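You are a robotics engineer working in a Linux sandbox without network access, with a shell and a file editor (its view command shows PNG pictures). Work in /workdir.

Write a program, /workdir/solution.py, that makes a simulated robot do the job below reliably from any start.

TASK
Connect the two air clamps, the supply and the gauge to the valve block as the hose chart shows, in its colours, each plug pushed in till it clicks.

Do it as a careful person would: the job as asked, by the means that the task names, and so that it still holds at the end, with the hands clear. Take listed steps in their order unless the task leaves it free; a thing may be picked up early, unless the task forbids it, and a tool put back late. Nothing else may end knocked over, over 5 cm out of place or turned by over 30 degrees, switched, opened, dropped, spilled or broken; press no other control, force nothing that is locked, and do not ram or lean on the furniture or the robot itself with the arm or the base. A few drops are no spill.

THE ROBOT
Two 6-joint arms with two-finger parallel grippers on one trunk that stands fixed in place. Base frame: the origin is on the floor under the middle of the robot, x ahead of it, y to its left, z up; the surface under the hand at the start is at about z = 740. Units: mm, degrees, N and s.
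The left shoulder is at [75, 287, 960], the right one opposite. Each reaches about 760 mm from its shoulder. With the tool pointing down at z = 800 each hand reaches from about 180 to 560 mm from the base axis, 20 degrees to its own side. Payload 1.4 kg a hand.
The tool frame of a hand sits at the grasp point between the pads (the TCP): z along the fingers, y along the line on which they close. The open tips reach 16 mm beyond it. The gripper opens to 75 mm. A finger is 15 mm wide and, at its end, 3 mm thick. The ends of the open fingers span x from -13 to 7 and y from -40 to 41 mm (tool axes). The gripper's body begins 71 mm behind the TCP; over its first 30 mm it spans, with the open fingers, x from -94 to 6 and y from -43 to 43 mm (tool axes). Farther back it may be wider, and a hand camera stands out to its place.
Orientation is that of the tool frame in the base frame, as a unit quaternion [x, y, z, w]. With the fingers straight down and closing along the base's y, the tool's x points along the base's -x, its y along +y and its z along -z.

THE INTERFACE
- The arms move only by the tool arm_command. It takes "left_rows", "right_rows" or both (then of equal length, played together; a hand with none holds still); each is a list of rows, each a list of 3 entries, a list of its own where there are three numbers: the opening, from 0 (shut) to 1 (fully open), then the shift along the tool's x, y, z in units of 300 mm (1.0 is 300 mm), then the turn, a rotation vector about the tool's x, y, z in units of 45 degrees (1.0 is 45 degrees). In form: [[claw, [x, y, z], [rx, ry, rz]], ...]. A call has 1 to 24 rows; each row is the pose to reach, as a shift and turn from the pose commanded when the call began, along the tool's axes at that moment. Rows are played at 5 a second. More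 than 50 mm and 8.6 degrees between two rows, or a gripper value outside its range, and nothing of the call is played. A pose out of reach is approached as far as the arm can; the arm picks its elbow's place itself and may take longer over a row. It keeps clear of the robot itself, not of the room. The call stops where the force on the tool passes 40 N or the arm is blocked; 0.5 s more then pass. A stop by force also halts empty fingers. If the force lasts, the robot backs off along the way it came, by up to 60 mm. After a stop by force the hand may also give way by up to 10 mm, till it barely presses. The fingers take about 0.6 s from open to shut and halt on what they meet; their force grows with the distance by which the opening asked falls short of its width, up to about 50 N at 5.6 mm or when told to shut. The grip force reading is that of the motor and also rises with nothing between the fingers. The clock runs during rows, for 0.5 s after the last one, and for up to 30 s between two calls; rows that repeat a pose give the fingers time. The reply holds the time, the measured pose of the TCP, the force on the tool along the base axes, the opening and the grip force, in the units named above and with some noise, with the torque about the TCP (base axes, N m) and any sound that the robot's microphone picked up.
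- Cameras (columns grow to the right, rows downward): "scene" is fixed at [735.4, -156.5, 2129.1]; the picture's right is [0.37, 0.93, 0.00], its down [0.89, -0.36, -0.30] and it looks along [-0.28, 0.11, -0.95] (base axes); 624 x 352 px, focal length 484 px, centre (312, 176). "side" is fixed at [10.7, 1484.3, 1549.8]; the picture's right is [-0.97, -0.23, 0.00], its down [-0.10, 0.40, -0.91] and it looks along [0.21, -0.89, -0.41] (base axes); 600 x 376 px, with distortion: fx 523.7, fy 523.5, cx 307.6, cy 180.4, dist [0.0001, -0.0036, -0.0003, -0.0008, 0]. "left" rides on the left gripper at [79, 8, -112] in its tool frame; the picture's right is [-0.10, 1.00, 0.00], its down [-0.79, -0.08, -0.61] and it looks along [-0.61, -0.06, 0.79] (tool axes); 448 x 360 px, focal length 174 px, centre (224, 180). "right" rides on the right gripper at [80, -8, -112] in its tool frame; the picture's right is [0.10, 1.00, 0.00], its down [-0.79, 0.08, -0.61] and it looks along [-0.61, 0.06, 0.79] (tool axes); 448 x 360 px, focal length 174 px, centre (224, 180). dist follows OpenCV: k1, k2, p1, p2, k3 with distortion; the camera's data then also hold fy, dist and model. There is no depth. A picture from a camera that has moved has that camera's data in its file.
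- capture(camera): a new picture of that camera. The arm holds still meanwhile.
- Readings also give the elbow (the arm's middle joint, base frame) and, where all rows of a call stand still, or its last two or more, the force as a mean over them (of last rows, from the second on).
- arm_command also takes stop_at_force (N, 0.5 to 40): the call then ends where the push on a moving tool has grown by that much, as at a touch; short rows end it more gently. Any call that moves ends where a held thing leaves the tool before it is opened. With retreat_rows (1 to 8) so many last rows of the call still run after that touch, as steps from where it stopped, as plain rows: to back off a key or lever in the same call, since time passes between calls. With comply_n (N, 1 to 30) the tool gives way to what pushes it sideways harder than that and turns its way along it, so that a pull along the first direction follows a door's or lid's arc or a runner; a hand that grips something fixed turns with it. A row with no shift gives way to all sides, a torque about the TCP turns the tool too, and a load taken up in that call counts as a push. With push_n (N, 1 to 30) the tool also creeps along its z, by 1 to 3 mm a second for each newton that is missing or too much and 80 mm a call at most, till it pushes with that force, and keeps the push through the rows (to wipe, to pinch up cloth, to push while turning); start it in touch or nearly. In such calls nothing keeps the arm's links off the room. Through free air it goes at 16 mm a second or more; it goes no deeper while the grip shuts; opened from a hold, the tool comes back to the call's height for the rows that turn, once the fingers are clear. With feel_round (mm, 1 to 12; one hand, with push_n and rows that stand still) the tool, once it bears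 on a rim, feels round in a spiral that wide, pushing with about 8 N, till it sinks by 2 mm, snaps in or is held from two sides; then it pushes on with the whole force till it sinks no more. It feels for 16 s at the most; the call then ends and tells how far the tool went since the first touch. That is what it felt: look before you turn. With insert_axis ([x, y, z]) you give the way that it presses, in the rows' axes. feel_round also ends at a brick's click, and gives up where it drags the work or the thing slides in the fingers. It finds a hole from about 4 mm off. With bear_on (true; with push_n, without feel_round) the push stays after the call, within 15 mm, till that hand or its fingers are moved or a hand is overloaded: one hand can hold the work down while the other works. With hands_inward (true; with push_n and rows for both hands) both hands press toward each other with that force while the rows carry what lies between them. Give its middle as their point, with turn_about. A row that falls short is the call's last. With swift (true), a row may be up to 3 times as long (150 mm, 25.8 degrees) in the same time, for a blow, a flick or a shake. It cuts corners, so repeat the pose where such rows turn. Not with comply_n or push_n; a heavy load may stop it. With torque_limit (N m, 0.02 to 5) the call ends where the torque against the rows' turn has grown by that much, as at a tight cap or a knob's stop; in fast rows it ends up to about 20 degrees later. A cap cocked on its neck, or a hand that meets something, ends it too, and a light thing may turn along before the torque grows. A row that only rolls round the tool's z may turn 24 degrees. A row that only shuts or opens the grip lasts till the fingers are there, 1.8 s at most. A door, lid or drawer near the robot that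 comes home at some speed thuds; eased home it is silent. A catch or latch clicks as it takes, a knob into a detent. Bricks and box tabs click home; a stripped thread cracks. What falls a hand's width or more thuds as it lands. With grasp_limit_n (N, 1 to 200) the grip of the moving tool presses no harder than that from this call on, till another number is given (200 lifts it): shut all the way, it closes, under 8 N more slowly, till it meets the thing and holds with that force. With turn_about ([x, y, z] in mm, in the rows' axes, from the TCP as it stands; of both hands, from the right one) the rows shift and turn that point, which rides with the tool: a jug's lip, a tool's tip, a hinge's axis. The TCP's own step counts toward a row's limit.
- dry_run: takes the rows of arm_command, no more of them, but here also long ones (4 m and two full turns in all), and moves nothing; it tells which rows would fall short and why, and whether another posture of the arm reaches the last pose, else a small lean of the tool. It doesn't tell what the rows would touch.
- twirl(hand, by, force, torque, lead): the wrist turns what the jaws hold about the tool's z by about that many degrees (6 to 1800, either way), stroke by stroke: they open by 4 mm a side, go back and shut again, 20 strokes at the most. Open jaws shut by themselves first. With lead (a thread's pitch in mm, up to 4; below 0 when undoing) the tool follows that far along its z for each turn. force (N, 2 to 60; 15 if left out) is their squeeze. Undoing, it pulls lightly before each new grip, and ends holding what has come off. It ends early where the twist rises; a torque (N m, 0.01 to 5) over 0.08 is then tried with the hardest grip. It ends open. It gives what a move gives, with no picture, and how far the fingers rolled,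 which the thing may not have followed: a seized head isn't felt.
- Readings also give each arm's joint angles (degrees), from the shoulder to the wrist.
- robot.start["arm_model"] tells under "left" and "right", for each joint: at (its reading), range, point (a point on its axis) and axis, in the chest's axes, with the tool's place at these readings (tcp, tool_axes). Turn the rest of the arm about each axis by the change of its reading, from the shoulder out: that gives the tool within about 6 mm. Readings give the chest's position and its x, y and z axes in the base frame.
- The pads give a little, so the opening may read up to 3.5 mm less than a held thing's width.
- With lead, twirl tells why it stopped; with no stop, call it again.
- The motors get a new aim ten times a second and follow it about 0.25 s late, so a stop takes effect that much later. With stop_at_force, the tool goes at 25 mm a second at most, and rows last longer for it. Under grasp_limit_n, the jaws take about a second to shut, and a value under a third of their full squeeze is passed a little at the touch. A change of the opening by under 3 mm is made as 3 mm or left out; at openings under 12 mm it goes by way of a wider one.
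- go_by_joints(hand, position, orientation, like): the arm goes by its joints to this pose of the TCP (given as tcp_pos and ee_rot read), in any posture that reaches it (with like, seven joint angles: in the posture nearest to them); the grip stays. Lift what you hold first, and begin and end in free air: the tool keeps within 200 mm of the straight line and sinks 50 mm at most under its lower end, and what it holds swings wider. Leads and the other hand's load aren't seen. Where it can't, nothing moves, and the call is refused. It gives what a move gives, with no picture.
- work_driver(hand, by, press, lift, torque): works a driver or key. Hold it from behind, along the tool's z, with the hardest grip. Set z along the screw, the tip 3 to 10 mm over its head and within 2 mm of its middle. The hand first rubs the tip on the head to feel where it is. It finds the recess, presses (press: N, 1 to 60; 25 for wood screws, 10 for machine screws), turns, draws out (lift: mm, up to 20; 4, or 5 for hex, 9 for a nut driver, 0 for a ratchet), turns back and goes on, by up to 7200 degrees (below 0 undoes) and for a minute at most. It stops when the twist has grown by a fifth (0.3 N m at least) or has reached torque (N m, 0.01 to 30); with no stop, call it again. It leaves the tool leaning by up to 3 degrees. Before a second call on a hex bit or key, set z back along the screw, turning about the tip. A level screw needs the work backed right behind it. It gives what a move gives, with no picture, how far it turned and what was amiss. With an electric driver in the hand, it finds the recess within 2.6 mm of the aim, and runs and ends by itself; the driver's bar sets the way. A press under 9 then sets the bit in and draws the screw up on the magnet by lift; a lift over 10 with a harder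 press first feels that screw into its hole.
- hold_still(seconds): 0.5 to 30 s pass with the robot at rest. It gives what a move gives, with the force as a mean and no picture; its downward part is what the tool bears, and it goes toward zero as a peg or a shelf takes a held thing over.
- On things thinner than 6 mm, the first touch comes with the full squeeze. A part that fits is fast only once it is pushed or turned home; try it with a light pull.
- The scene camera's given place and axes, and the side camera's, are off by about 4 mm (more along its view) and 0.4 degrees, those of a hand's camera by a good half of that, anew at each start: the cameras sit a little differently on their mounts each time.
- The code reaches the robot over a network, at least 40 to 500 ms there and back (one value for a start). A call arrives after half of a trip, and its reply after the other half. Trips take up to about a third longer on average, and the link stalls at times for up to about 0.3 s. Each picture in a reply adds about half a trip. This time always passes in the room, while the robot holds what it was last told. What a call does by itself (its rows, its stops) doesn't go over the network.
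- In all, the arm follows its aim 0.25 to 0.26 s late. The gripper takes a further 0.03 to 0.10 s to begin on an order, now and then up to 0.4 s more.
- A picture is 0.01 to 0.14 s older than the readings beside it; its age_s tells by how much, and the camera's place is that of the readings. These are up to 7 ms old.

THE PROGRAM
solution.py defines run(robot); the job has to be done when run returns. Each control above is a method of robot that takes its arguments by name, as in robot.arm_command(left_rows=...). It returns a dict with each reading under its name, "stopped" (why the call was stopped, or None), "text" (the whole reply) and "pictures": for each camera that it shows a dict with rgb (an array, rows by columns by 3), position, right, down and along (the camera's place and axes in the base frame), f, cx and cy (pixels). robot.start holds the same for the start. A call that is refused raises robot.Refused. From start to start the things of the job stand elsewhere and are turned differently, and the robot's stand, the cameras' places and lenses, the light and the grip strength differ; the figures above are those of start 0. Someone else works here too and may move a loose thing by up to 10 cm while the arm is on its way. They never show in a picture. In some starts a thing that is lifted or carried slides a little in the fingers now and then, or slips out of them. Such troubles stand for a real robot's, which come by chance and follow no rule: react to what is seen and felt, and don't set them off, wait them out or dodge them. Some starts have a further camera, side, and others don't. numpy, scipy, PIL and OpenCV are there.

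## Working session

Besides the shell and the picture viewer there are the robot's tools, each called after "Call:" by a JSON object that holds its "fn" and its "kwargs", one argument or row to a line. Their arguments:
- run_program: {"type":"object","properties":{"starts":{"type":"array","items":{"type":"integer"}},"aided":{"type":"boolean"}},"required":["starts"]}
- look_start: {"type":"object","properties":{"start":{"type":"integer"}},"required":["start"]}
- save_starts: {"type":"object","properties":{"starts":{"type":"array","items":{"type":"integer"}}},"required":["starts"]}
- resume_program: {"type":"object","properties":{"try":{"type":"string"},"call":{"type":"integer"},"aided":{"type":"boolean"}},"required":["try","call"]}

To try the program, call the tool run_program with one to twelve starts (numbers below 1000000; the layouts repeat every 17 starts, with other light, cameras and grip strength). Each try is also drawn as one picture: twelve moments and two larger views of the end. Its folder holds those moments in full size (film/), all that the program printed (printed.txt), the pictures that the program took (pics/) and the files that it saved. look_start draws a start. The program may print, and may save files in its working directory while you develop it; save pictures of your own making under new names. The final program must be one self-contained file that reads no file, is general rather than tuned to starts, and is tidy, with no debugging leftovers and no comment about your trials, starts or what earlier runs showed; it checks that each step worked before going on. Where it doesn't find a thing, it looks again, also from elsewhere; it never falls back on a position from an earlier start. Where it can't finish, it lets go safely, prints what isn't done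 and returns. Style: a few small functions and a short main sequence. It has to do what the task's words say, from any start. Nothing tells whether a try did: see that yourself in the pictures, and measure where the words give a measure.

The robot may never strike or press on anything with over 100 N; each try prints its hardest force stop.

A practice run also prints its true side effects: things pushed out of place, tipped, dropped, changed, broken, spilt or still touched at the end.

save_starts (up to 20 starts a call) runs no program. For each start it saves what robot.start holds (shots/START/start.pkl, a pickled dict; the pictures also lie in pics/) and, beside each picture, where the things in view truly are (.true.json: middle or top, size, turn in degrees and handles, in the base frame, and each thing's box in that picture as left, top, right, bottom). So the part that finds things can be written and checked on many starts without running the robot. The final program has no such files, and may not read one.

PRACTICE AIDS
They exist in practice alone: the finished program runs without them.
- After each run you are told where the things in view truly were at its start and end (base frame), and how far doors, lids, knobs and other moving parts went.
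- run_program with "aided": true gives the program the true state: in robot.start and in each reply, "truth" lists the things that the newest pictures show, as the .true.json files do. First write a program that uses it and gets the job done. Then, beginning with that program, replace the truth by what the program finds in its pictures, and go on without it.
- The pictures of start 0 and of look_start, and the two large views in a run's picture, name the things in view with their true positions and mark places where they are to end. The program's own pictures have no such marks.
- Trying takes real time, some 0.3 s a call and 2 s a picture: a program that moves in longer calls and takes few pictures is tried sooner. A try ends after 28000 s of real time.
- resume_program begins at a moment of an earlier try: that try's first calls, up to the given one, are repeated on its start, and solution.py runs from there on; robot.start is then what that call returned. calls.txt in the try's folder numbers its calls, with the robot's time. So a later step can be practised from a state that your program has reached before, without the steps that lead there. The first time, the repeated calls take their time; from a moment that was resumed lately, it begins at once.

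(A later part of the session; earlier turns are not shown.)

```bash
cd /workdir && cat mk.sh && wc -l src/*.py && cat src/core.py
```

```text
#!/bin/bash
cd /workdir; cat $(for f in "$@"; do echo src/$f.py; done) > solution.py; python3 -m py_compile solution.py
  316 src/core.py
   94 src/dbg.py
   22 src/e1.py
   19 src/e10.py
   42 src/e11.py
   15 src/e2.py
   40 src/e3.py
   20 src/e4.py
   31 src/e5.py
   20 src/e6.py
   19 src/e7.py
   22 src/e8.py
   25 src/e9.py
  341 src/job.py
  192 src/plan.py
  196 src/plug.py
    4 src/r1.py
 1418 total
import functools
import itertools
import re
from dataclasses import dataclass, replace

import cv2
import numpy as np
from scipy import ndimage as ndi
from scipy.optimize import least_squares
from scipy.spatial.transform import Rotation as Rot

TABLE_Z, PORT_Z = 740.0, 785.3
PORT_Y = np.array([346, 242, 198, 110, 66, 22, -22, -66, -110, -198, -242, -346.0])
PORTS = np.array([[0, y, PORT_Z] for y in PORT_Y])
PORT_NAMES = ["SUPPLY OUT", "A HOLD", "A FREE", *(f"valve {k}" for k in range(1, 7)), "B HOLD", "B FREE", "GAUGE IN"]
CHART = [("red", 2, 4), ("blue", 1, 5), ("yellow", 0, 3), ("red", 6, 10), ("blue", 7, 9), ("white", 8, 11)]
NOSE, SLEEVE, SLEEVE_R, FERRULE, FERRULE_R, HOSE_R, HOSE_LENGTH = 28.0, 14.0, 7.5, 24.0, 4.75, 3.0, 375.0
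COLOUR = {port: colour for colour, *ports in CHART for port in ports}
OTHER_END = {port: sum(ports) - port for _, *ports in CHART for port in ports}
SPAN = np.array([PORT_Y[OTHER_END[port]] - y for port, y in enumerate(PORT_Y)])
STAGES = [{10}, {1, 5}, {2, 4}, {0, 3}, {6}, {7, 9}, {8, 11}]
STAGE = {port: k for k, ports in enumerate(STAGES) for port in ports}
TILT, REST_Z = 30.0, TABLE_Z + SLEEVE_R
OPEN_GAP, LIGHT_GAP, SHUT_GAP = 26.0, 14.0, 2.0
GRIP = np.array([-14, 0, 10.0])
ROUNDS, STEPS = 3, 16
AHEAD, LEFT, UP = np.eye(3)
norm = np.linalg.norm


def turn(vector):
    return Rot.from_rotvec(vector, degrees=True).as_matrix()


def turn_of(matrix):
    return Rot.from_matrix(matrix).as_rotvec(degrees=True)


def grid(*axes):
    return np.stack(np.meshgrid(*axes, indexing="ij"), -1).reshape(-1, len(axes))


def tool_axes(yaw, tilt):
    """Fingers down, leaning forward by tilt, heading yaw."""
    return turn([0, 0, yaw]) @ turn([0, 180 - tilt, 0])


class View:
    """A colour-balanced picture and the pose of its camera."""

    def __init__(self, picture):
        rgb = picture["rgb"].astype(np.float32)
        total = rgb.sum(2) + 1
        grey = (np.ptp(rgb, axis=2) < 0.12 * total) & (total > 90) & (total < 600)
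        self.rgb = rgb / (3 * np.median(rgb[grey] / total[grey, None], axis=0))
        self.place = np.array(picture["position"], float)
        self.axes = np.array([picture["right"], picture["down"], picture["along"]], float).T
        self.f = picture["f"]
        self.centre = np.array([picture["cx"], picture["cy"]]) - 0.5

    def project(self, points):
        local = (np.asarray(points) - self.place) @ self.axes
        return local[..., :2] / np.maximum(local[..., 2:], 1) * self.f + self.centre

    def at_height(self, pixels, z):
        flat = (np.asarray(pixels, float) - self.centre) / self.f
        rays = flat @ self.axes[:, :2].T + self.axes[:, 2]
        return self.place + rays * (z - self.place[2]) / np.minimum(rays[..., 2:], -0.01)


def find_bores(view):
    """Pixel centres of dark spots that are ringed by brass."""
    r, g, b = cv2.GaussianBlur(view.rgb, (0, 0), 0.6).transpose(2, 0, 1)
    brass = np.clip(np.minimum(r - b, 3 * (g - b)) * (r > 0.98 * g) / (r + 15), 0, 0.55)

    def around(image, radius):
        image = cv2.GaussianBlur(image, (0, 0), radius / 6)
        shifts = [np.float32([[1, 0, radius * np.cos(a)], [0, 1, radius * np.sin(a)]])
                  for a in np.arange(12) * np.pi / 6]
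        return np.sort([cv2.warpAffine(image, s, image.shape[::-1]) for s in shifts], axis=0)

    radii = (3, 3.8, 4.8, 6, 7.5, 9.5)
    scores = np.array([around(brass, k)[1] * np.clip(
        1 - cv2.GaussianBlur(r, (0, 0), k / 5) / (around(r, k)[2] + 1), 0, 1) for k in radii])
    best, bores = scores.max(0), []
    for v, u in zip(*np.nonzero((best == ndi.maximum_filter(best, 9)) & (best > 0.07))):
        radius = radii[scores[:, v, u].argmax()]
        k = int(1.2 * radius) + 1
        if min(u, v) < k or u + k >= r.shape[1] or v + k >= r.shape[0]:
            continue
        vs, us = np.mgrid[v - k:v + k + 1, u - k:u + k + 1]
        patch, centre = view.rgb[vs, us, 0], np.array([u, v], float)
        for _ in range(4):
            d = np.hypot(us - centre[0], vs - centre[1]) / radius
            ring, dark = np.median(patch[abs(d - 1) < 0.2]), patch[d < 0.5].min()
            weight = np.clip(0.8 * ring + 0.2 * dark - patch, 0, 0.6 * abs(ring - dark))
            weight = weight * np.clip((0.8 - d) * radius + 0.5, 0, 1) + 1e-6
            centre = np.array([(weight * us).sum(), (weight * vs).sum()]) / weight.sum()
        bores.append(centre)
    return np.array(bores).reshape(-1, 2)


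def match_row(bores):
    """Pairs (port, pixel) if the bores show the row's spacing unmistakably."""
    bores = bores[np.argsort(-bores[:, 0])]
    found = set()
    for picks in itertools.combinations(range(len(bores)), 3):
        if min(np.diff(picks)) < 2 or picks[2] - picks[0] < len(bores) - 4:
            continue
        (u0, v0), _, (u2, v2) = bores[list(picks)]
        us = bores[list(picks), 0]
        for ports in itertools.combinations(range(len(PORT_Y)), 3):
            y = PORT_Y[list(ports)]
            a, b, c = np.linalg.lstsq(np.c_[y, np.ones(3), -us * y], us, rcond=None)[0]
            u = (a * PORT_Y + b) / (c * PORT_Y + 1)
            gaps = norm(np.c_[u, v0 + (u - u0) * (v2 - v0) / (u2 - u0)][:, None] - bores, axis=2)
            if abs(c) < 1.5e-3:
                found.add(tuple((k, gaps[k].argmin()) for k in np.nonzero(gaps.min(1) < 1.2)[0]))
    ranked = sorted(found, key=len, reverse=True)
    if not ranked or len(ranked[0]) < 7:
        return []
    if any(len(k) >= len(ranked[0]) and not set(k) & set(ranked[0]) for k in ranked):
        return []
    return [(port, bores[i]) for port, i in ranked[0]]


class Row:
    """Kalman estimate of the row of ports (x, y, yaw) and of the errors in both arms' readings.

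    An arm's errors are six joint offsets, a shift of the tool, and a slack that changes as it moves.
    """

    ARM_SIGMA = np.array([0.7, 1.2, 1.5, 3, 1.2, 2.5, 5, 4, 5, 1.3, 1.3, 1.3, 0.3, 0.6, 0.3])

    def __init__(self):
        self.state = np.r_[500.0, np.zeros(32)]
        self.cov = np.diag(np.r_[200, 200, 6, self.ARM_SIGMA, self.ARM_SIGMA] ** 2)
        self.filled = set()

    def forget_slack(self, own, travel):
        keep, slack = np.exp(-travel / 150), np.arange(own.stop - 6, own.stop)
        self.state[slack] *= keep
        self.cov[slack] *= keep
        self.cov[:, slack] *= keep
        self.cov[slack, slack] += (1 - keep ** 2) * self.ARM_SIGMA[-6:] ** 2

    def update(self, predict, pairs):
        """Takes in the pairs (port, pixel) that agree with predict(state) and returns their ports."""
        whiten = np.linalg.inv(np.linalg.cholesky(self.cov))
        while pairs:
            ports, pixels = [k for k, _ in pairs], np.array([pixel for _, pixel in pairs])
            fit = least_squares(lambda x: np.r_[whiten @ (x - self.state), (predict(x)[ports] - pixels).ravel() / 0.25],
                                self.state, method="lm")
            miss = norm(fit.fun[len(fit.x):].reshape(-1, 2), axis=1)
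            if miss.max() < 2.5 and norm(fit.fun[:len(fit.x)]) < 6:
                self.state, self.cov = fit.x, np.linalg.inv(fit.jac.T @ fit.jac)
                return ports
            del pairs[miss.argmax()]
        return []


class Arm:
    """One soft-jointed arm. Its poses are true ones in the row's frame, unless they are called read."""

    STIFFNESS = np.array([80, 80, 80, 10, 10, 10.0])
    FRICTION, BACKLASH = np.array([0.4, 1.3, 1.0]), 0.35
    WIDE, NARROW = np.array([[0.72, 1.8, 1.45, 1.35, 1.3, 1.0], [0.2, 0.85, 0.6, 0.6, 0.5, 0.4]])

    def __init__(self, robot, side, row):
        self.robot, self.side, self.row, self.reply = robot, side, row, robot.start
        self.sign, self.own = (1, slice(3, 18)) if side == "left" else (-1, slice(18, 33))
        model = robot.start["arm_model"][side]
        self.used = np.any(model["axis"], axis=1)
        self.joints = [np.array(model[key])[self.used] for key in ("axis", "point", "at")]
        self.tool = np.array(model["tcp"]), np.array(model["tool_axes"]).T
        self.gap, self.oriented, self.clicked, self.sides = OPEN_GAP, False, False, np.zeros(3)
        self.take(robot.start)
        self.aim = self.looked = self.reading

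    def take(self, reply):
        self.reply, self.angles = reply, np.array(reply[f"{self.side}_joint angles"])[self.used]
        self.reading = np.array(reply[f"{self.side}_tcp_pos"]), Rot.from_quat(reply[f"{self.side}_ee_rot"]).as_matrix()
        self.width = reply[f"{self.side}_finger_gap"]
        self.jacobian = self.chain(self.angles)[2]

    def chain(self, angles):
        """Read tool place, tool axes and Jacobian (per degree) at these joint angles."""
        R, t, lines = np.eye(3), np.zeros(3), []
        for axis, point, at, angle in zip(*self.joints, angles):
            axis, point = R @ axis, R @ point + t
            step = turn(axis * (angle - at))
            R, t = step @ R, step @ (t - point) + point
            lines.append((axis, point))
        tcp = R @ self.tool[0] + t
        jacobian = np.array([np.r_[np.radians(np.cross(axis, tcp - point)), axis] for axis, point in lines]).T
        return tcp + self.reply["chest position"], R @ self.tool[1], jacobian

    def correction(self, state):
        """The shift and the turn that take the read pose of the tool to the true one."""
        (p, R), own, back = self.reading, state[self.own], turn(-state[2] * UP)
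        error = self.jacobian @ own[:6] + np.r_[R @ own[6:9], 0, 0, 0] + own[9:]
        return back @ (p + error[:3] - np.r_[state[:2], 0]), back @ turn(error[3:]), back

    def pose(self):
        p, twist, _ = self.correction(self.row.state)
        return p, twist @ self.reading[1]

    def as_read(self, p, R):
        here, twist, back = self.correction(self.row.state)
        return self.reading[0] + (p - here) @ back, twist.T @ R

    def rows(self, poses):
        p, R = self.aim
        return {f"{self.side}_rows": [[self.gap / 75, list(R.T @ (q - p) / 300), list(turn_of(R.T @ S) / 45)] for q, S in poses]}

    def reaches(self, *poses):
        return not re.search(r"row \d+:", self.robot.dry_run(**self.rows([self.as_read(*pose) for pose in poses]))["text"])

    def look(self):
        """Takes a picture, refines the estimate by the bores in it and corrects its pose."""
        return self.register(self.robot.capture(camera=self.side)["pictures"][self.side])

    def register(self, picture):
        view, row, (tcp, R) = View(picture), self.row, self.reading
        place, axes = view.place, view.axes
        row.forget_slack(self.own, 20 + norm(tcp - self.looked[0]) + 3 * norm(turn_of(R @ self.looked[1].T)))
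        self.looked = tcp, R

        def predict(state):
            p, twist, _ = self.correction(state)
            view.place, view.axes = p + twist @ (place - tcp), twist @ axes
            return view.project(PORTS)

        bores, pairs = find_bores(view), []
        if not self.oriented:
            pairs = match_row(bores)
        elif len(bores):
            gaps = norm(predict(row.state)[:, None] - bores, axis=2)
            depth = (PORTS - view.place) @ view.axes[:, 2]
            pairs = [(k, bores[gaps[k].argmin()]) for k in range(len(gaps))
                     if depth[k] > 50 and gaps[k].min() * depth[k] / view.f < (4 if k in row.filled else 14)]
        view.ports = row.update(predict, pairs)
        row.filled -= set(view.ports)
        self.oriented |= len(view.ports) > 5
        predict(row.state)
        view.tool, view.gap = self.pose(), self.width
        return view

    def play(self, poses, stride=42):
        """Plays read poses in as many rows and calls as it takes. Tells whether it got through."""
        steps, (p0, R0) = [], self.aim
        for p, R in poses:
            twist = turn_of(R @ R0.T)
            n = int(1 + max(norm(p - p0) / stride, norm(twist) / 8.4))
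            steps += [(p0 + (p - p0) * k / n, turn(twist * k / n) @ R0) for k in range(1, n + 1)]
            p0, R0 = p, R
        for part in np.array_split(np.arange(len(steps)), (len(steps) + 23) // 24):
            self.take(self.robot.arm_command(**self.rows(steps[part[0]:part[-1] + 1])))
            halted = self.reply["stopped"] or "out of reach" in self.reply["text"]
            self.aim = self.reading if halted else steps[part[-1]]
            self.clicked |= bool(re.search(r"heard:.*(snap|click)", self.reply["text"]))
            if halted:
                return False
        return True

    def move(self, *poses, stride=42):
        """Goes through the poses and comes to rest."""
        return self.play([self.as_read(*pose) for pose in poses + poses[-1:]], stride)

    def bent(self, pose, offset):
        """A read pose near the present one, with the joints turned on by these offsets."""
        (p, R), (tcp, axes, _), (q, S, _) = pose, self.chain(self.angles), self.chain(self.angles + offset)
        return p + q - tcp, S @ axes.T @ R

    def strain(self, places, R, offsets, forces=0.0):
        """Plays one row for each place. On top, the joints are told these offsets and, for the held plug to push
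        ahead with these forces, as much more as they bend under them."""
        J, ahead = self.jacobian, turn(self.row.state[2] * UP)[:, 0]
        give = np.degrees(np.degrees(J[:3].T @ ahead) + J[3:].T @ np.cross(-GRIP, ahead)) / self.STIFFNESS / 1000
        offsets = offsets + np.multiply.outer(forces, give)
        return self.play([self.bent(self.as_read(place, R), offset) for place, offset in zip(places, offsets)], 49)

    def creep(self, tip, goal):
        """Brings a point of the tool to a near goal by the three big joints, allowing for their friction and backlash."""
        (p, R), J = self.pose(), self.jacobian[:, :3]
        levers = J[:3] + np.radians(np.cross(J[3:].T, self.reading[1] @ tip)).T
        steps = np.linalg.solve(levers, turn(self.row.state[2] * UP) @ (goal - p - R @ tip))
        sides = np.where(abs(steps) > [0.12, 0.3, 0.3], np.sign(steps), self.sides)
        idle = self.BACKLASH * (sides - self.sides) * [0.5, 0, 0]
        offsets = self.FRICTION * (sides - self.sides) + idle + np.outer([0.25, 0.5, 0.75, 1, 1], steps * (steps * sides > 0))
        self.row.state[self.own][9:12] -= J[:3] @ idle
        self.sides = sides
        self.play([self.bent(self.aim, np.r_[offset, 0, 0, 0]) for offset in offsets], 49)

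    def dither(self, count, swings):
        """Joint offsets that swing to and fro to loosen the friction (1 is wide, 0 narrow) and hardly move the tool aside."""
        signs, rows = grid([1], *[[1, -1]] * 5), np.arange(count)
        signs = signs[norm(signs * self.WIDE @ self.jacobian[1:3].T, axis=1).argmin()]
        sides = (-1) ** (rows // 2) * (rows < count - 1)
        return sides[:, None] * signs * (self.NARROW + np.multiply.outer(swings, self.WIDE - self.NARROW))

    def glide(self, places, counts, R, swings=(0.8, 0.3)):
        """Goes from place to place in so many rows each with a dying wobble, so that friction holds no joint back."""
        path = np.concatenate([np.linspace(p, q, n + 1)[1:] for p, q, n in zip(places, places[1:], counts)])
        self.strain(path, R, self.dither(len(path), np.interp(np.arange(len(path)) // 2, [0, (len(path) - 3) / 2], swings)))

    def wobble(self, p, R):
        """Settles at a pose. Later moves count from where the tool has come to rest, which makes up for the arm's sag."""
        self.glide([p, p], [19], R, (1, 0))
        self.sides = np.zeros(3)
        if norm(self.aim[0] - self.reading[0]) < 22:
            self.aim = self.reading

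    def grip(self, gap):
        self.gap = gap
        self.play([self.aim] * 2)
```

```bash
cd /workdir && cat src/plug.py
```

```text
@dataclass(eq=False)
class Plug:
    """A plug's colour, the middle of its sleeve, and its axes (x towards the nose)."""

    colour: str
    centre: np.ndarray
    axes: np.ndarray
    score: float = 1.0
    port: int = None
    mate: "Plug" = None

    def at(self, along, aside=0.0, up=0.0):
        return self.centre + np.stack(np.broadcast_arrays(along, aside, up), -1) @ self.axes.T

    @property
    def yaw(self):
        return np.degrees(np.arctan2(self.axes[1, 0], self.axes[0, 0]))

    @property
    def dip(self):
        return -np.degrees(np.arcsin(self.axes[2, 0]))

    @property
    def lowest(self):
        """How high its lowest point is over the table."""
        return self.at([NOSE - 1, SLEEVE, -SLEEVE], 0, [-4, -SLEEVE_R, -SLEEVE_R])[:, 2].min() - TABLE_Z


def sample(image, pixels):
    return ndi.map_coordinates(image, np.moveaxis(pixels[..., ::-1], -1, 0), order=1)


@functools.lru_cache(16)
def tint(view, colour):
    """How strongly each pixel shows a hose colour."""
    rgb = cv2.GaussianBlur(view.rgb, (0, 0), 0.5)
    r, g, b = rgb.transpose(2, 0, 1)
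    if colour == "white":
        size = int(28 * view.f / max(view.place[2] - TABLE_Z, 120))
        return ndi.white_tophat(rgb.min(2), size)
    return {"red": r - g - abs(g - b), "blue": b - (r + g) / 2, "yellow": np.minimum(r, g) - b}[colour]


@functools.lru_cache(16)
def cover(view, colour):
    """The share of each pixel that a hose or sleeve of this colour covers."""
    image = tint(view, colour)
    floor = 0.55 * np.median(view.rgb[:150]) * (2 if colour in ("white", "yellow") else 1)
    return np.clip(image / np.maximum(0.8 * ndi.maximum_filter(image, 7), floor), 0, 1)


def in_sight(view, points):
    """Which points are in the picture and not behind the fingers."""
    (tcp, R), pixels = view.tool, view.project(points)
    eye, ends = (view.place - tcp) @ R, (points - tcp) @ R
    _, y, z = np.moveaxis(eye + (ends - eye) * (eye[0] / np.maximum(eye[0] - ends[..., :1], 1)), -1, 0)
    aside = abs(y) - view.gap / 2
    covered = (z < -45) | (z < 18) & (aside > -2) & (aside < 4 + 0.5 * (16 - z))
    return ~covered & (abs(pixels - view.centre) < view.centre - 1).all(-1)


def find_plugs(view, colour, spots, dip=0.0):
    """Plugs that dip so at any of the spots: a thick sleeve, then a steel ferrule, then the hose."""
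    image, steel = cover(view, colour), colour != "white"
    disc = grid([-3, 3], [-3, 3], [2])
    spots = spots[sample(image, view.project(spots[:, None] + disc)).min(1) > 0.55]
    headings = turn(np.outer(np.arange(-105, 106, 7.5), UP)) @ turn(dip * LEFT)
    along = headings[:, :, 0]
    aside = np.cross(along, (view.place - spots)[:, None])
    aside /= norm(aside, axis=2, keepdims=True)
    frames = np.stack([along + 0 * aside, aside, np.cross(aside, along)], 2)

    def seen(*axes):
        return sample(image, view.project(spots[:, None, None] + grid(*axes) @ frames)).mean(2)

    scores = (seen([-11, -6, 0, 6, 11], [-5, 0, 5], [6]) ** 2 * np.minimum(1, 0.2 + seen([-30, -36, -42], [0], [3]))
              * (1 - 0.6 * seen([-9, 0, 9], [-11, 11], [0])) * (1 - 0.6 * seen([-22, -28], [-7.5, 7.5], [0]))
              * (1 - 0.7 * seen([24, 34], [-6, 6], [2])) * (1 - 0.5 * seen([38], [0], [2]))
              * (1 - steel * seen([-21, -18], [-2, 2], [4.5])))
    plugs = []
    for k in np.argsort(-scores.max(1)):
        if scores[k].max() > 0.22 and all(norm(spots[k] - plug.centre) > 13 for plug in plugs):
            plugs.append(Plug(colour, spots[k], headings[scores[k].argmax()], scores[k].max()))
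    return plugs


def outline(eye, collar):
    """Points, tangents and inner points of the coloured outline, in the plug's own axes."""
    x = np.array([1.0, 0, 0])
    angles = np.arange(28) * np.pi / 14
    ring = np.c_[0 * angles, np.cos(angles), np.sin(angles)]
    parts = []
    for end in (-1, 1):
        points = end * SLEEVE * x + SLEEVE_R * ring
        facing = ((eye - points) * ring).sum(1) > 0
        keep = facing != (end * eye[0] > SLEEVE)
        parts.append((points[keep], np.cross(x, ring)[keep], 0 * points[keep]))
    middle, reach = np.arctan2(eye[2], eye[1]), np.hypot(eye[1], eye[2])
    for radius, places in ((SLEEVE_R, np.linspace(-12, 12, 9)), (HOSE_R, np.linspace(-40, -31, 4))):
        for sign in (-1, 1):
            angle = middle + sign * np.arccos(min(1, radius / reach))
            inner = np.outer(places, x)
            parts.append((inner + radius * np.array([0, np.cos(angle), np.sin(angle)]), 0 * inner + x, inner))
    points, tangents, inner = map(np.concatenate, zip(*parts))
    rays = points[:, None] + np.linspace(0.01, 0.4, 40)[:, None] * (eye - points)[:, None]
    along, off = rays[..., 0], norm(rays[..., 1:], axis=2)
    hidden = ((along < -SLEEVE) & (along > -FERRULE - 10) & (off < FERRULE_R + 0.5)).any(1) & (points[:, 0] > -FERRULE)
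    parts = [(points[~hidden], tangents[~hidden], inner[~hidden])]
    if collar and eye[0] < -3 * FERRULE:
        near = ring[ring @ eye > 0.6 * reach]
        parts.append((FERRULE_R * near - SLEEVE * x, np.cross(x, near), SLEEVE_R * near - SLEEVE * x))
    return tuple(map(np.concatenate, zip(*parts)))


def find_edges(view, plug, slip, span):
    """The plug's outline points and, up to span pixels from where they show, the edges, their normals and weights."""
    points, tangents, inner = outline((view.place - plug.centre) @ plug.axes, plug.colour != "white")
    pixels, ahead, inside = (view.project(plug.at(*q.T)) + slip for q in (points, points + tangents, inner))
    normals = (ahead - pixels)[:, ::-1] * [1, -1]
    normals *= (np.sign(((inside - pixels) * normals).sum(1)) / (norm(normals, axis=1) + 1e-9))[:, None]
    image, offsets = tint(view, plug.colour), np.arange(-span, span + 0.05, 0.1)
    line = pixels[:, None] + offsets[:, None] * normals[:, None]
    rise = sample(image, line + 0.7 * normals[:, None]) - sample(image, line - 0.7 * normals[:, None])
    best, strength = (rise * np.exp(-0.4 * (offsets / span) ** 2)).argmax(1), rise.max(1)
    weight = np.clip(strength / (0.5 * max(np.percentile(strength, 70), 0.04 * np.ptp(image)) + 3), 0, 1)
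    return points, line[np.arange(len(line)), best], normals, weight


def fit_plug(views, guess, sigma, spans=(5, 3, 2, 1.5), start=0.0, grounded=False):
    """Refines a plug on its outline (sigma: along, aside, up, dip, yaw); the score is the share of it seen.

    Blur may swell the outline, and views after the first may be off by a few pixels.
    A grounded plug is taken to touch the table, within sigma.
    """
    state = np.r_[start, np.zeros(3 + 2 * len(views))]

    def posed(state):
        plug = Plug(guess.colour, guess.at(*state[:3]), guess.axes @ turn([0, *state[3:5]]))
        return plug, np.r_[0, 0, state[6:]].reshape(-1, 2)

    def misses(state):
        plug, slips = posed(state)
        return np.concatenate([((view.project(plug.centre + points @ plug.axes.T) + slip - edges) * normals).sum(1)
                               for view, slip, (points, edges, normals, _) in zip(views, slips, found)]) + state[5]

    def residual(state):
        miss, prior = misses(state) / (0.25 * span), state[:6] / np.r_[sigma, 0.3]
        if grounded:
            prior[2] = posed(state)[0].lowest / sigma[2]
        return np.r_[prior, state[6:] / 1.2, weights * np.sign(miss) * np.sqrt(np.log1p(miss ** 2))]

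    for span in spans:
        plug, slips = posed(state)
        found = [find_edges(view, plug, slip, span) for view, slip in zip(views, slips)]
        weights = np.concatenate([weight for *_, weight in found])
        state = least_squares(residual, state, method="lm", xtol=1e-3, ftol=1e-3).x
    plug = posed(state)[0]
    plug.score = np.mean((abs(misses(state)) < 0.7) & (weights > 0.5))
    return plug


def trace_half(view, image, plug, steps=31, beam=300):
    """The likeliest ways from a plug to the middle of its hose, best first: paths, last headings and costs."""
    starts, bends = grid(np.arange(-4, 4.1, 1), np.arange(-12, 12.1, 4)), np.arange(-20, 20.1, 4)
    paths, yaws = plug.at(-FERRULE, starts[:, :1]), plug.yaw + 180 + starts[:, 1]
    costs, last = ((starts / [4, 12]) ** 2).sum(1), np.zeros(len(starts))
    stride, rise = HOSE_LENGTH / 2 / steps, paths[0, 0, 2] - TABLE_Z - HOSE_R
    for k in range(1, steps + 1):
        old, new = np.divmod(np.arange(len(paths) * len(bends)), len(bends))
        costs = costs[old] + (bends[new] / 30) ** 2 + ((bends[new] - last[old]) / 16) ** 2
        yaws, last = yaws[old] + bends[new], bends[new]
        points = paths[old, -1] + stride * np.c_[np.cos(np.radians(yaws)), np.sin(np.radians(yaws)), 0 * yaws]
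        points[:, 2] = TABLE_Z + HOSE_R + rise * np.exp(-(k * stride / 165) ** 2)
        costs += np.where(in_sight(view, points), 1 - sample(image, view.project(points)), 0.25)
        order = np.argsort(costs)
        cells = np.round(np.c_[points[order, :2] / 2, yaws[order] / 8]) @ [1e6, 1e3, 1]
        keep = order[np.sort(np.unique(cells, return_index=True)[1])[:beam]]
        paths = np.concatenate([paths[old[keep]], points[keep, None]], 1)
        yaws, last, costs = yaws[keep], last[keep], costs[keep]
    return paths, np.radians(yaws), costs


def link_costs(view, plugs):
    """For each two plugs of one colour, how badly a hose of the known length between them fits the picture."""
    image, halves, links = cover(view, plugs[0].colour), [], np.zeros((len(plugs), len(plugs)))
    for plug in plugs:
        paths, yaws, costs = trace_half(view, image, plug)
        halves.append((view.at_height(view.project(paths[:, -1]), TABLE_Z + HOSE_R) @ [1, 1j, 0], yaws, costs))
    for i, j in itertools.combinations(range(len(plugs)), 2):
        (p, a, cost_p), (q, b, cost_q) = halves[i], halves[j]
        gap = (q - p[:, None]) * np.exp(-1j * a)[:, None]
        misfit = (gap.real / 7) ** 2 + (gap.imag / 4) ** 2 + (1 + np.cos(b - a[:, None])) / 0.04
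        links[i, j] = links[j, i] = min(40, (cost_p[:, None] + cost_q + misfit).min())
    return links
```

```bash
cd /workdir && cat src/plan.py
```

```text
def seated(port):
    return Plug(COLOUR[port], PORTS[port] - SLEEVE * AHEAD, np.eye(3), port=port)


def loose_plugs(views, colour, filled):
    """The plugs of one colour on the table, flat or with their hose propped up, the surest first."""
    guesses, fitted, plugs = [], [seated(port) for port in filled if COLOUR[port] == colour], []
    for view, dip in itertools.product(views, (0, 24)):
        spots = grid(np.arange(-330, 30, 2.5), np.arange(-650, 650, 2.5), [REST_Z + dip / 4])
        guesses += [(view, guess) for guess in find_plugs(view, colour, spots[in_sight(view, spots)], dip)]
    for view, guess in sorted(guesses, key=lambda pair: -pair[1].score / norm(pair[0].place - pair[1].centre)):
        known = [view.at_height(view.project(other.centre), guess.centre[2]) for other in fitted + plugs]
        if all(norm(place - guess.centre) > 14 for place in known):
            others = [other for other in views if other is not view and in_sight(other, guess.at([-25, 0, 14], 0, 4)).all()]
            plug = fit_plug([view, *others], guess, np.array([4, 4, 1.5, 10, 8]), (4, 3, 2, 1.5), grounded=True)
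            sound = plug.score > 0.55 and plug.dip > -10 and plug.at(-60)[0] < 10
            if sound and all(norm(plug.centre - other.centre) > 13 for other in plugs):
                plug.score *= guess.score ** 0.5
                plugs.append(plug)
    return sorted(plugs, key=lambda plug: -plug.score)


def pair_up(view, ends, complete):
    """The pairs of ends that clearly belong to one hose each."""
    links = link_costs(view, ends) - (28 if complete else 16)
    pairs = [pair for pair in itertools.combinations(range(len(ends)), 2) if links[pair] < 0]
    choices = [(), *zip(pairs), *(two for two in itertools.combinations(pairs, 2) if not set(two[0]) & set(two[1]))]
    costs = np.array([sum(links[pair] for pair in choice) for choice in choices])
    likely = [set(choice) for choice, cost in zip(choices, costs) if cost < costs.min() + 4]
    return [(ends[i], ends[j]) for i, j in set.intersection(*likely)]


def assign_ports(views, colour, filled):
    """The loose plugs of one colour; those whose hose can be followed get their mate and their port."""
    routes = [ports for c, *ports in CHART if c == colour and not filled.issuperset(ports)]
    ends = [seated(port) for route in routes for port in route if port in filled]
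    loose = loose_plugs(views, colour, filled)[:2 * len(routes) + 1 - len(ends)] if routes else []
    ends += loose
    if len(routes) == 1 and len(ends) == 2 and loose:
        hoses = [ends]
    else:
        hoses = pair_up(views[0], ends, len(ends) >= 2 * len(routes)) if loose else []
    fresh = [route for route in routes if filled.isdisjoint(route)]
    middle = np.mean([plug.centre[1] for plug in loose]) if len(loose) > 2 else 0
    for one, other in hoses:
        one.mate, other.mate = other, one
        if one.port is not None and other.port is None:
            other.port = OTHER_END[one.port]
        elif one.port is None and fresh:
            on_left = one.centre[1] + other.centre[1] > 2 * middle
            swap = (other.centre - one.centre) @ (one.axes[:, 1] + other.axes[:, 1]) > 0
            one.port, other.port = fresh.pop(0 if on_left else -1)[::-1 if swap else 1]
    return loose


def stiff_parts(ports):
    """Points along the plugs fitted at these ports."""
    return np.reshape([seated(port).at(np.arange(-28, 15, 7)) for port in ports], (-1, 3))


def hanging(port):
    """Where the first half of a hose will hang that is fitted at this port and at its other end."""
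    across, angles = SPAN[port] / 2, np.linspace(0, np.pi / 2, 30)
    deep = np.sqrt(2 * (HOSE_LENGTH / np.pi) ** 2 - across ** 2)
    return seated(port).at(-FERRULE - deep * np.sin(angles), across * (1 - np.cos(angles)), -12 * angles ** 2)


def laid(plug, x, y, mate_y):
    """The plug at this place on the table, turned outwards the more the wider its hose is spread."""
    yaw = np.sign(y - mate_y) * np.clip(abs(y - mate_y) / 2 - 55, 0, 50)
    return replace(plug, centre=np.array([x, y, REST_Z]), axes=turn(yaw * UP))


def spread(plug):
    """How far a plug lies from the port of its mate, towards its own."""
    return (PORT_Y[OTHER_END[plug.port]] - plug.centre[1]) * np.sign(SPAN[plug.port])


def dragged(plug):
    """Roughly where a plug will lie once its mate is fitted: a narrow hose springs open, a wide one is drawn along."""
    spreads, x, mate_y = [100, 115, 160, 245, 280], max(plug.centre[0], -125), PORT_Y[OTHER_END[plug.port]]
    x = np.interp(spread(plug), spreads, [-35, x, x, x, -100])
    apart = np.interp(spread(plug), spreads, [105, 155, 160, 240, 190])
    return laid(plug, x, mate_y - np.sign(SPAN[plug.port]) * apart, mate_y)


def off_plug(plug, points, shifts):
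    """The points' places along and beside a plug that is shifted so, and where its slanting fingers pass their heights."""
    local = (points - plug.centre - shifts[..., None, :]) @ turn(plug.yaw * UP)
    return local[..., 0], abs(local[..., 1]), -8 - np.tan(np.radians(TILT)) * (points[:, 2] - plug.centre[2])


def cramp(plug, points, room, shifts=np.zeros(3)):
    """How much the points (0 to 1) are in the way of fingers that take this plug and need so much room to each side."""
    along, beside, fingers = off_plug(plug, points, shifts)
    return (np.clip((22 - abs(along - fingers)) / 10, 0, 1) * np.clip((room - beside) / 12, 0, 1)).max(-1, initial=0)


def trapped(plug, port):
    """Whether a plug lies within the loop of the hose at that port, and would have to wind round it to get out."""
    here, home = (np.array([plug.centre[1], PORT_Y[plug.port]]) - PORT_Y[port]) / SPAN[port]
    return 0 < here < 1 and not 0 < home < 1


def burden(plug, above, shifts=np.zeros(3)):
    """How badly a plug is buried under what is above: points of fitted plugs, points of raised hoses, new loops."""
    stiff, hoses, loops = above
    caught = plug.port is not None and any(trapped(plug, port) for port in loops)
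    return cramp(plug, stiff, 44, shifts) + cramp(plug, hoses, 32, shifts) + 1.5 * caught


def second_burden(plug, above):
    """How badly a plug will be buried, or pushed forward under the ports, if its mate is fitted first."""
    later = burden(dragged(plug), above, np.outer([-14, 0, 14], LEFT)).mean()
    return later + 0.4 * burden(plug, above) + np.clip((145 - spread(plug)) / 60, 0, 3)


class Scene:
    """What one survey shows: the loose plugs and the raised hoses of the fitted ones."""

    def __init__(self, views, filled, missed):
        self.views, self.filled, self.missed = views, filled, missed
        colours = sorted(set(COLOUR.values()))
        self.covers = [np.max([cover(view, colour) for colour in colours], axis=0) for view in views]
        self.plugs = [plug for colour in colours for plug in assign_ports(views, colour, filled)]
        halves = [trace_half(views[0], cover(views[0], COLOUR[port]), seated(port), beam=100)[0][0] for port in filled]
        self.hoses = np.concatenate([stiff_parts(filled), *halves])

    def above(self, ports=frozenset()):
        """The fitted plugs, the raised hoses and the new loops once these ports are filled as well."""
        filled = self.filled | ports
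        return (stiff_parts(filled), np.concatenate([self.hoses, *map(hanging, ports)]),
                [port for port in ports if OTHER_END[port] in filled])

    def effort(self, plug, along=0):
        """How hard it is to take a plug so far along its axis: what hangs above, what lies beside it, earlier misses."""
        feet = plug.at(*grid(np.arange(-14, 7, 3) + along, [-16, -14, -12, 12, 14, 16], [-3]).T)
        slants = [abs((view.place - plug.centre) @ plug.axes[:, 1]) / (view.place[2] - TABLE_Z)
                  + norm(view.place - plug.centre) / 500 - 3 * in_sight(view, feet).mean() for view in self.views]
        k = np.argmin(slants)
        beside = np.mean(sample(self.covers[k], self.views[k].project(feet)) > 0.5)
        misses = sum(norm(spot - plug.at(along)) < 12 for spot in self.missed)
        pinned = (norm(self.hoses - plug.at(along - 8), axis=1) < 18).any()
        return burden(plug, self.above(), along * plug.axes[:, 0]) + beside + 1.5 * pinned + 0.7 * misses

    def trouble(self, plug, above):
        """How hard it will be to fit a plug's hose, begun at the better end, under what is above."""
        if plug.port is None or plug.mate.port in self.filled:
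            return burden(plug, above)
        return min(burden(one, above) + second_burden(other, above) for one, other in ((plug, plug.mate), (plug.mate, plug))
                   if STAGE[one.port] <= STAGE[other.port])

    def harm(self, plug, coming):
        """By how much filling these ports adds to a plug's trouble."""
        return self.trouble(plug, self.above(coming)) - self.trouble(plug, self.above())

    def cost(self, plug):
        """How hard it is to fit this plug next, and its mate afterwards."""
        return self.effort(plug) + (0 if plug.mate.port in self.filled else second_burden(plug.mate, self.above()))

    def way_out(self, plug, along=0):
        """The shift that takes fingers and plug from under the raised hoses and the ports, best towards its own port."""
        shifts = grid(np.arange(-75, 46, 5), np.arange(-48, 49, 3), [0])
        ahead, beside, fingers = off_plug(plug, self.hoses, shifts)
        fingers = fingers + along
        room = np.minimum(np.hypot(np.maximum(abs(ahead - fingers) - 9, 0), np.maximum(beside - 5, 0)) - 17,
                          np.hypot(ahead - np.clip(ahead, fingers, NOSE), beside) - 16).min(1, initial=0)
        homeward = 0 if plug.port is None else np.sign(PORT_Y[plug.port] - plug.centre[1])
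        return shifts[np.argmin(norm(shifts, axis=1) - 0.3 * homeward * shifts[:, 1] - 4 * room
                                + 4 * np.maximum(plug.at(NOSE)[0] + shifts[:, 0] + 30, 0))]

    def moves(self, plug, coming):
        """Places to lay a plug down before the coming ports are filled, each with what that gains, the best first."""
        own, start = 0 if plug.port is None else SPAN[plug.port], plug.centre[1]
        sooner = coming.union(*STAGES[:STAGE.get(plug.port, 0)])
        above = self.above(sooner - self.filled - {plug.port, OTHER_END.get(plug.port)})
        others = np.reshape([other.at(np.arange(-25, 30, 10)) for other in self.plugs if other is not plug], (-1, 3))
        trouble, moves = self.trouble(plug, above), []
        for x, y in grid([-110, -80], start + np.r_[-150:-23:6, 24:151:6]):
            spot = laid(plug, x, y, plug.mate.centre[1] if own else y)
            along, beside, _ = off_plug(spot, others, np.zeros(3))
            cost = (self.trouble(spot, above) + cramp(spot, self.hoses, 36) + abs(y - start) / 600 + (x < -100) / 10
                    + 2 * (np.clip((34 - beside) / 10, 0, 1) * (abs(along) < 38)).max(initial=0)
                    + 0.45 * sum(min(y, start) < PORT_Y[port] < max(y, start) for port in self.filled))
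            if own:
                apart = (plug.mate.centre[1] - y) * np.sign(own)
                cost += abs(apart - np.clip(apart, 150 if plug.mate.port in self.filled else 60, 215)) / 30
                cost += max(-np.sign(PORT_Y[plug.port]) * y, 0) / 150
            moves.append((trouble - cost, spot))
        return sorted(moves, key=lambda move: -move[0])
```

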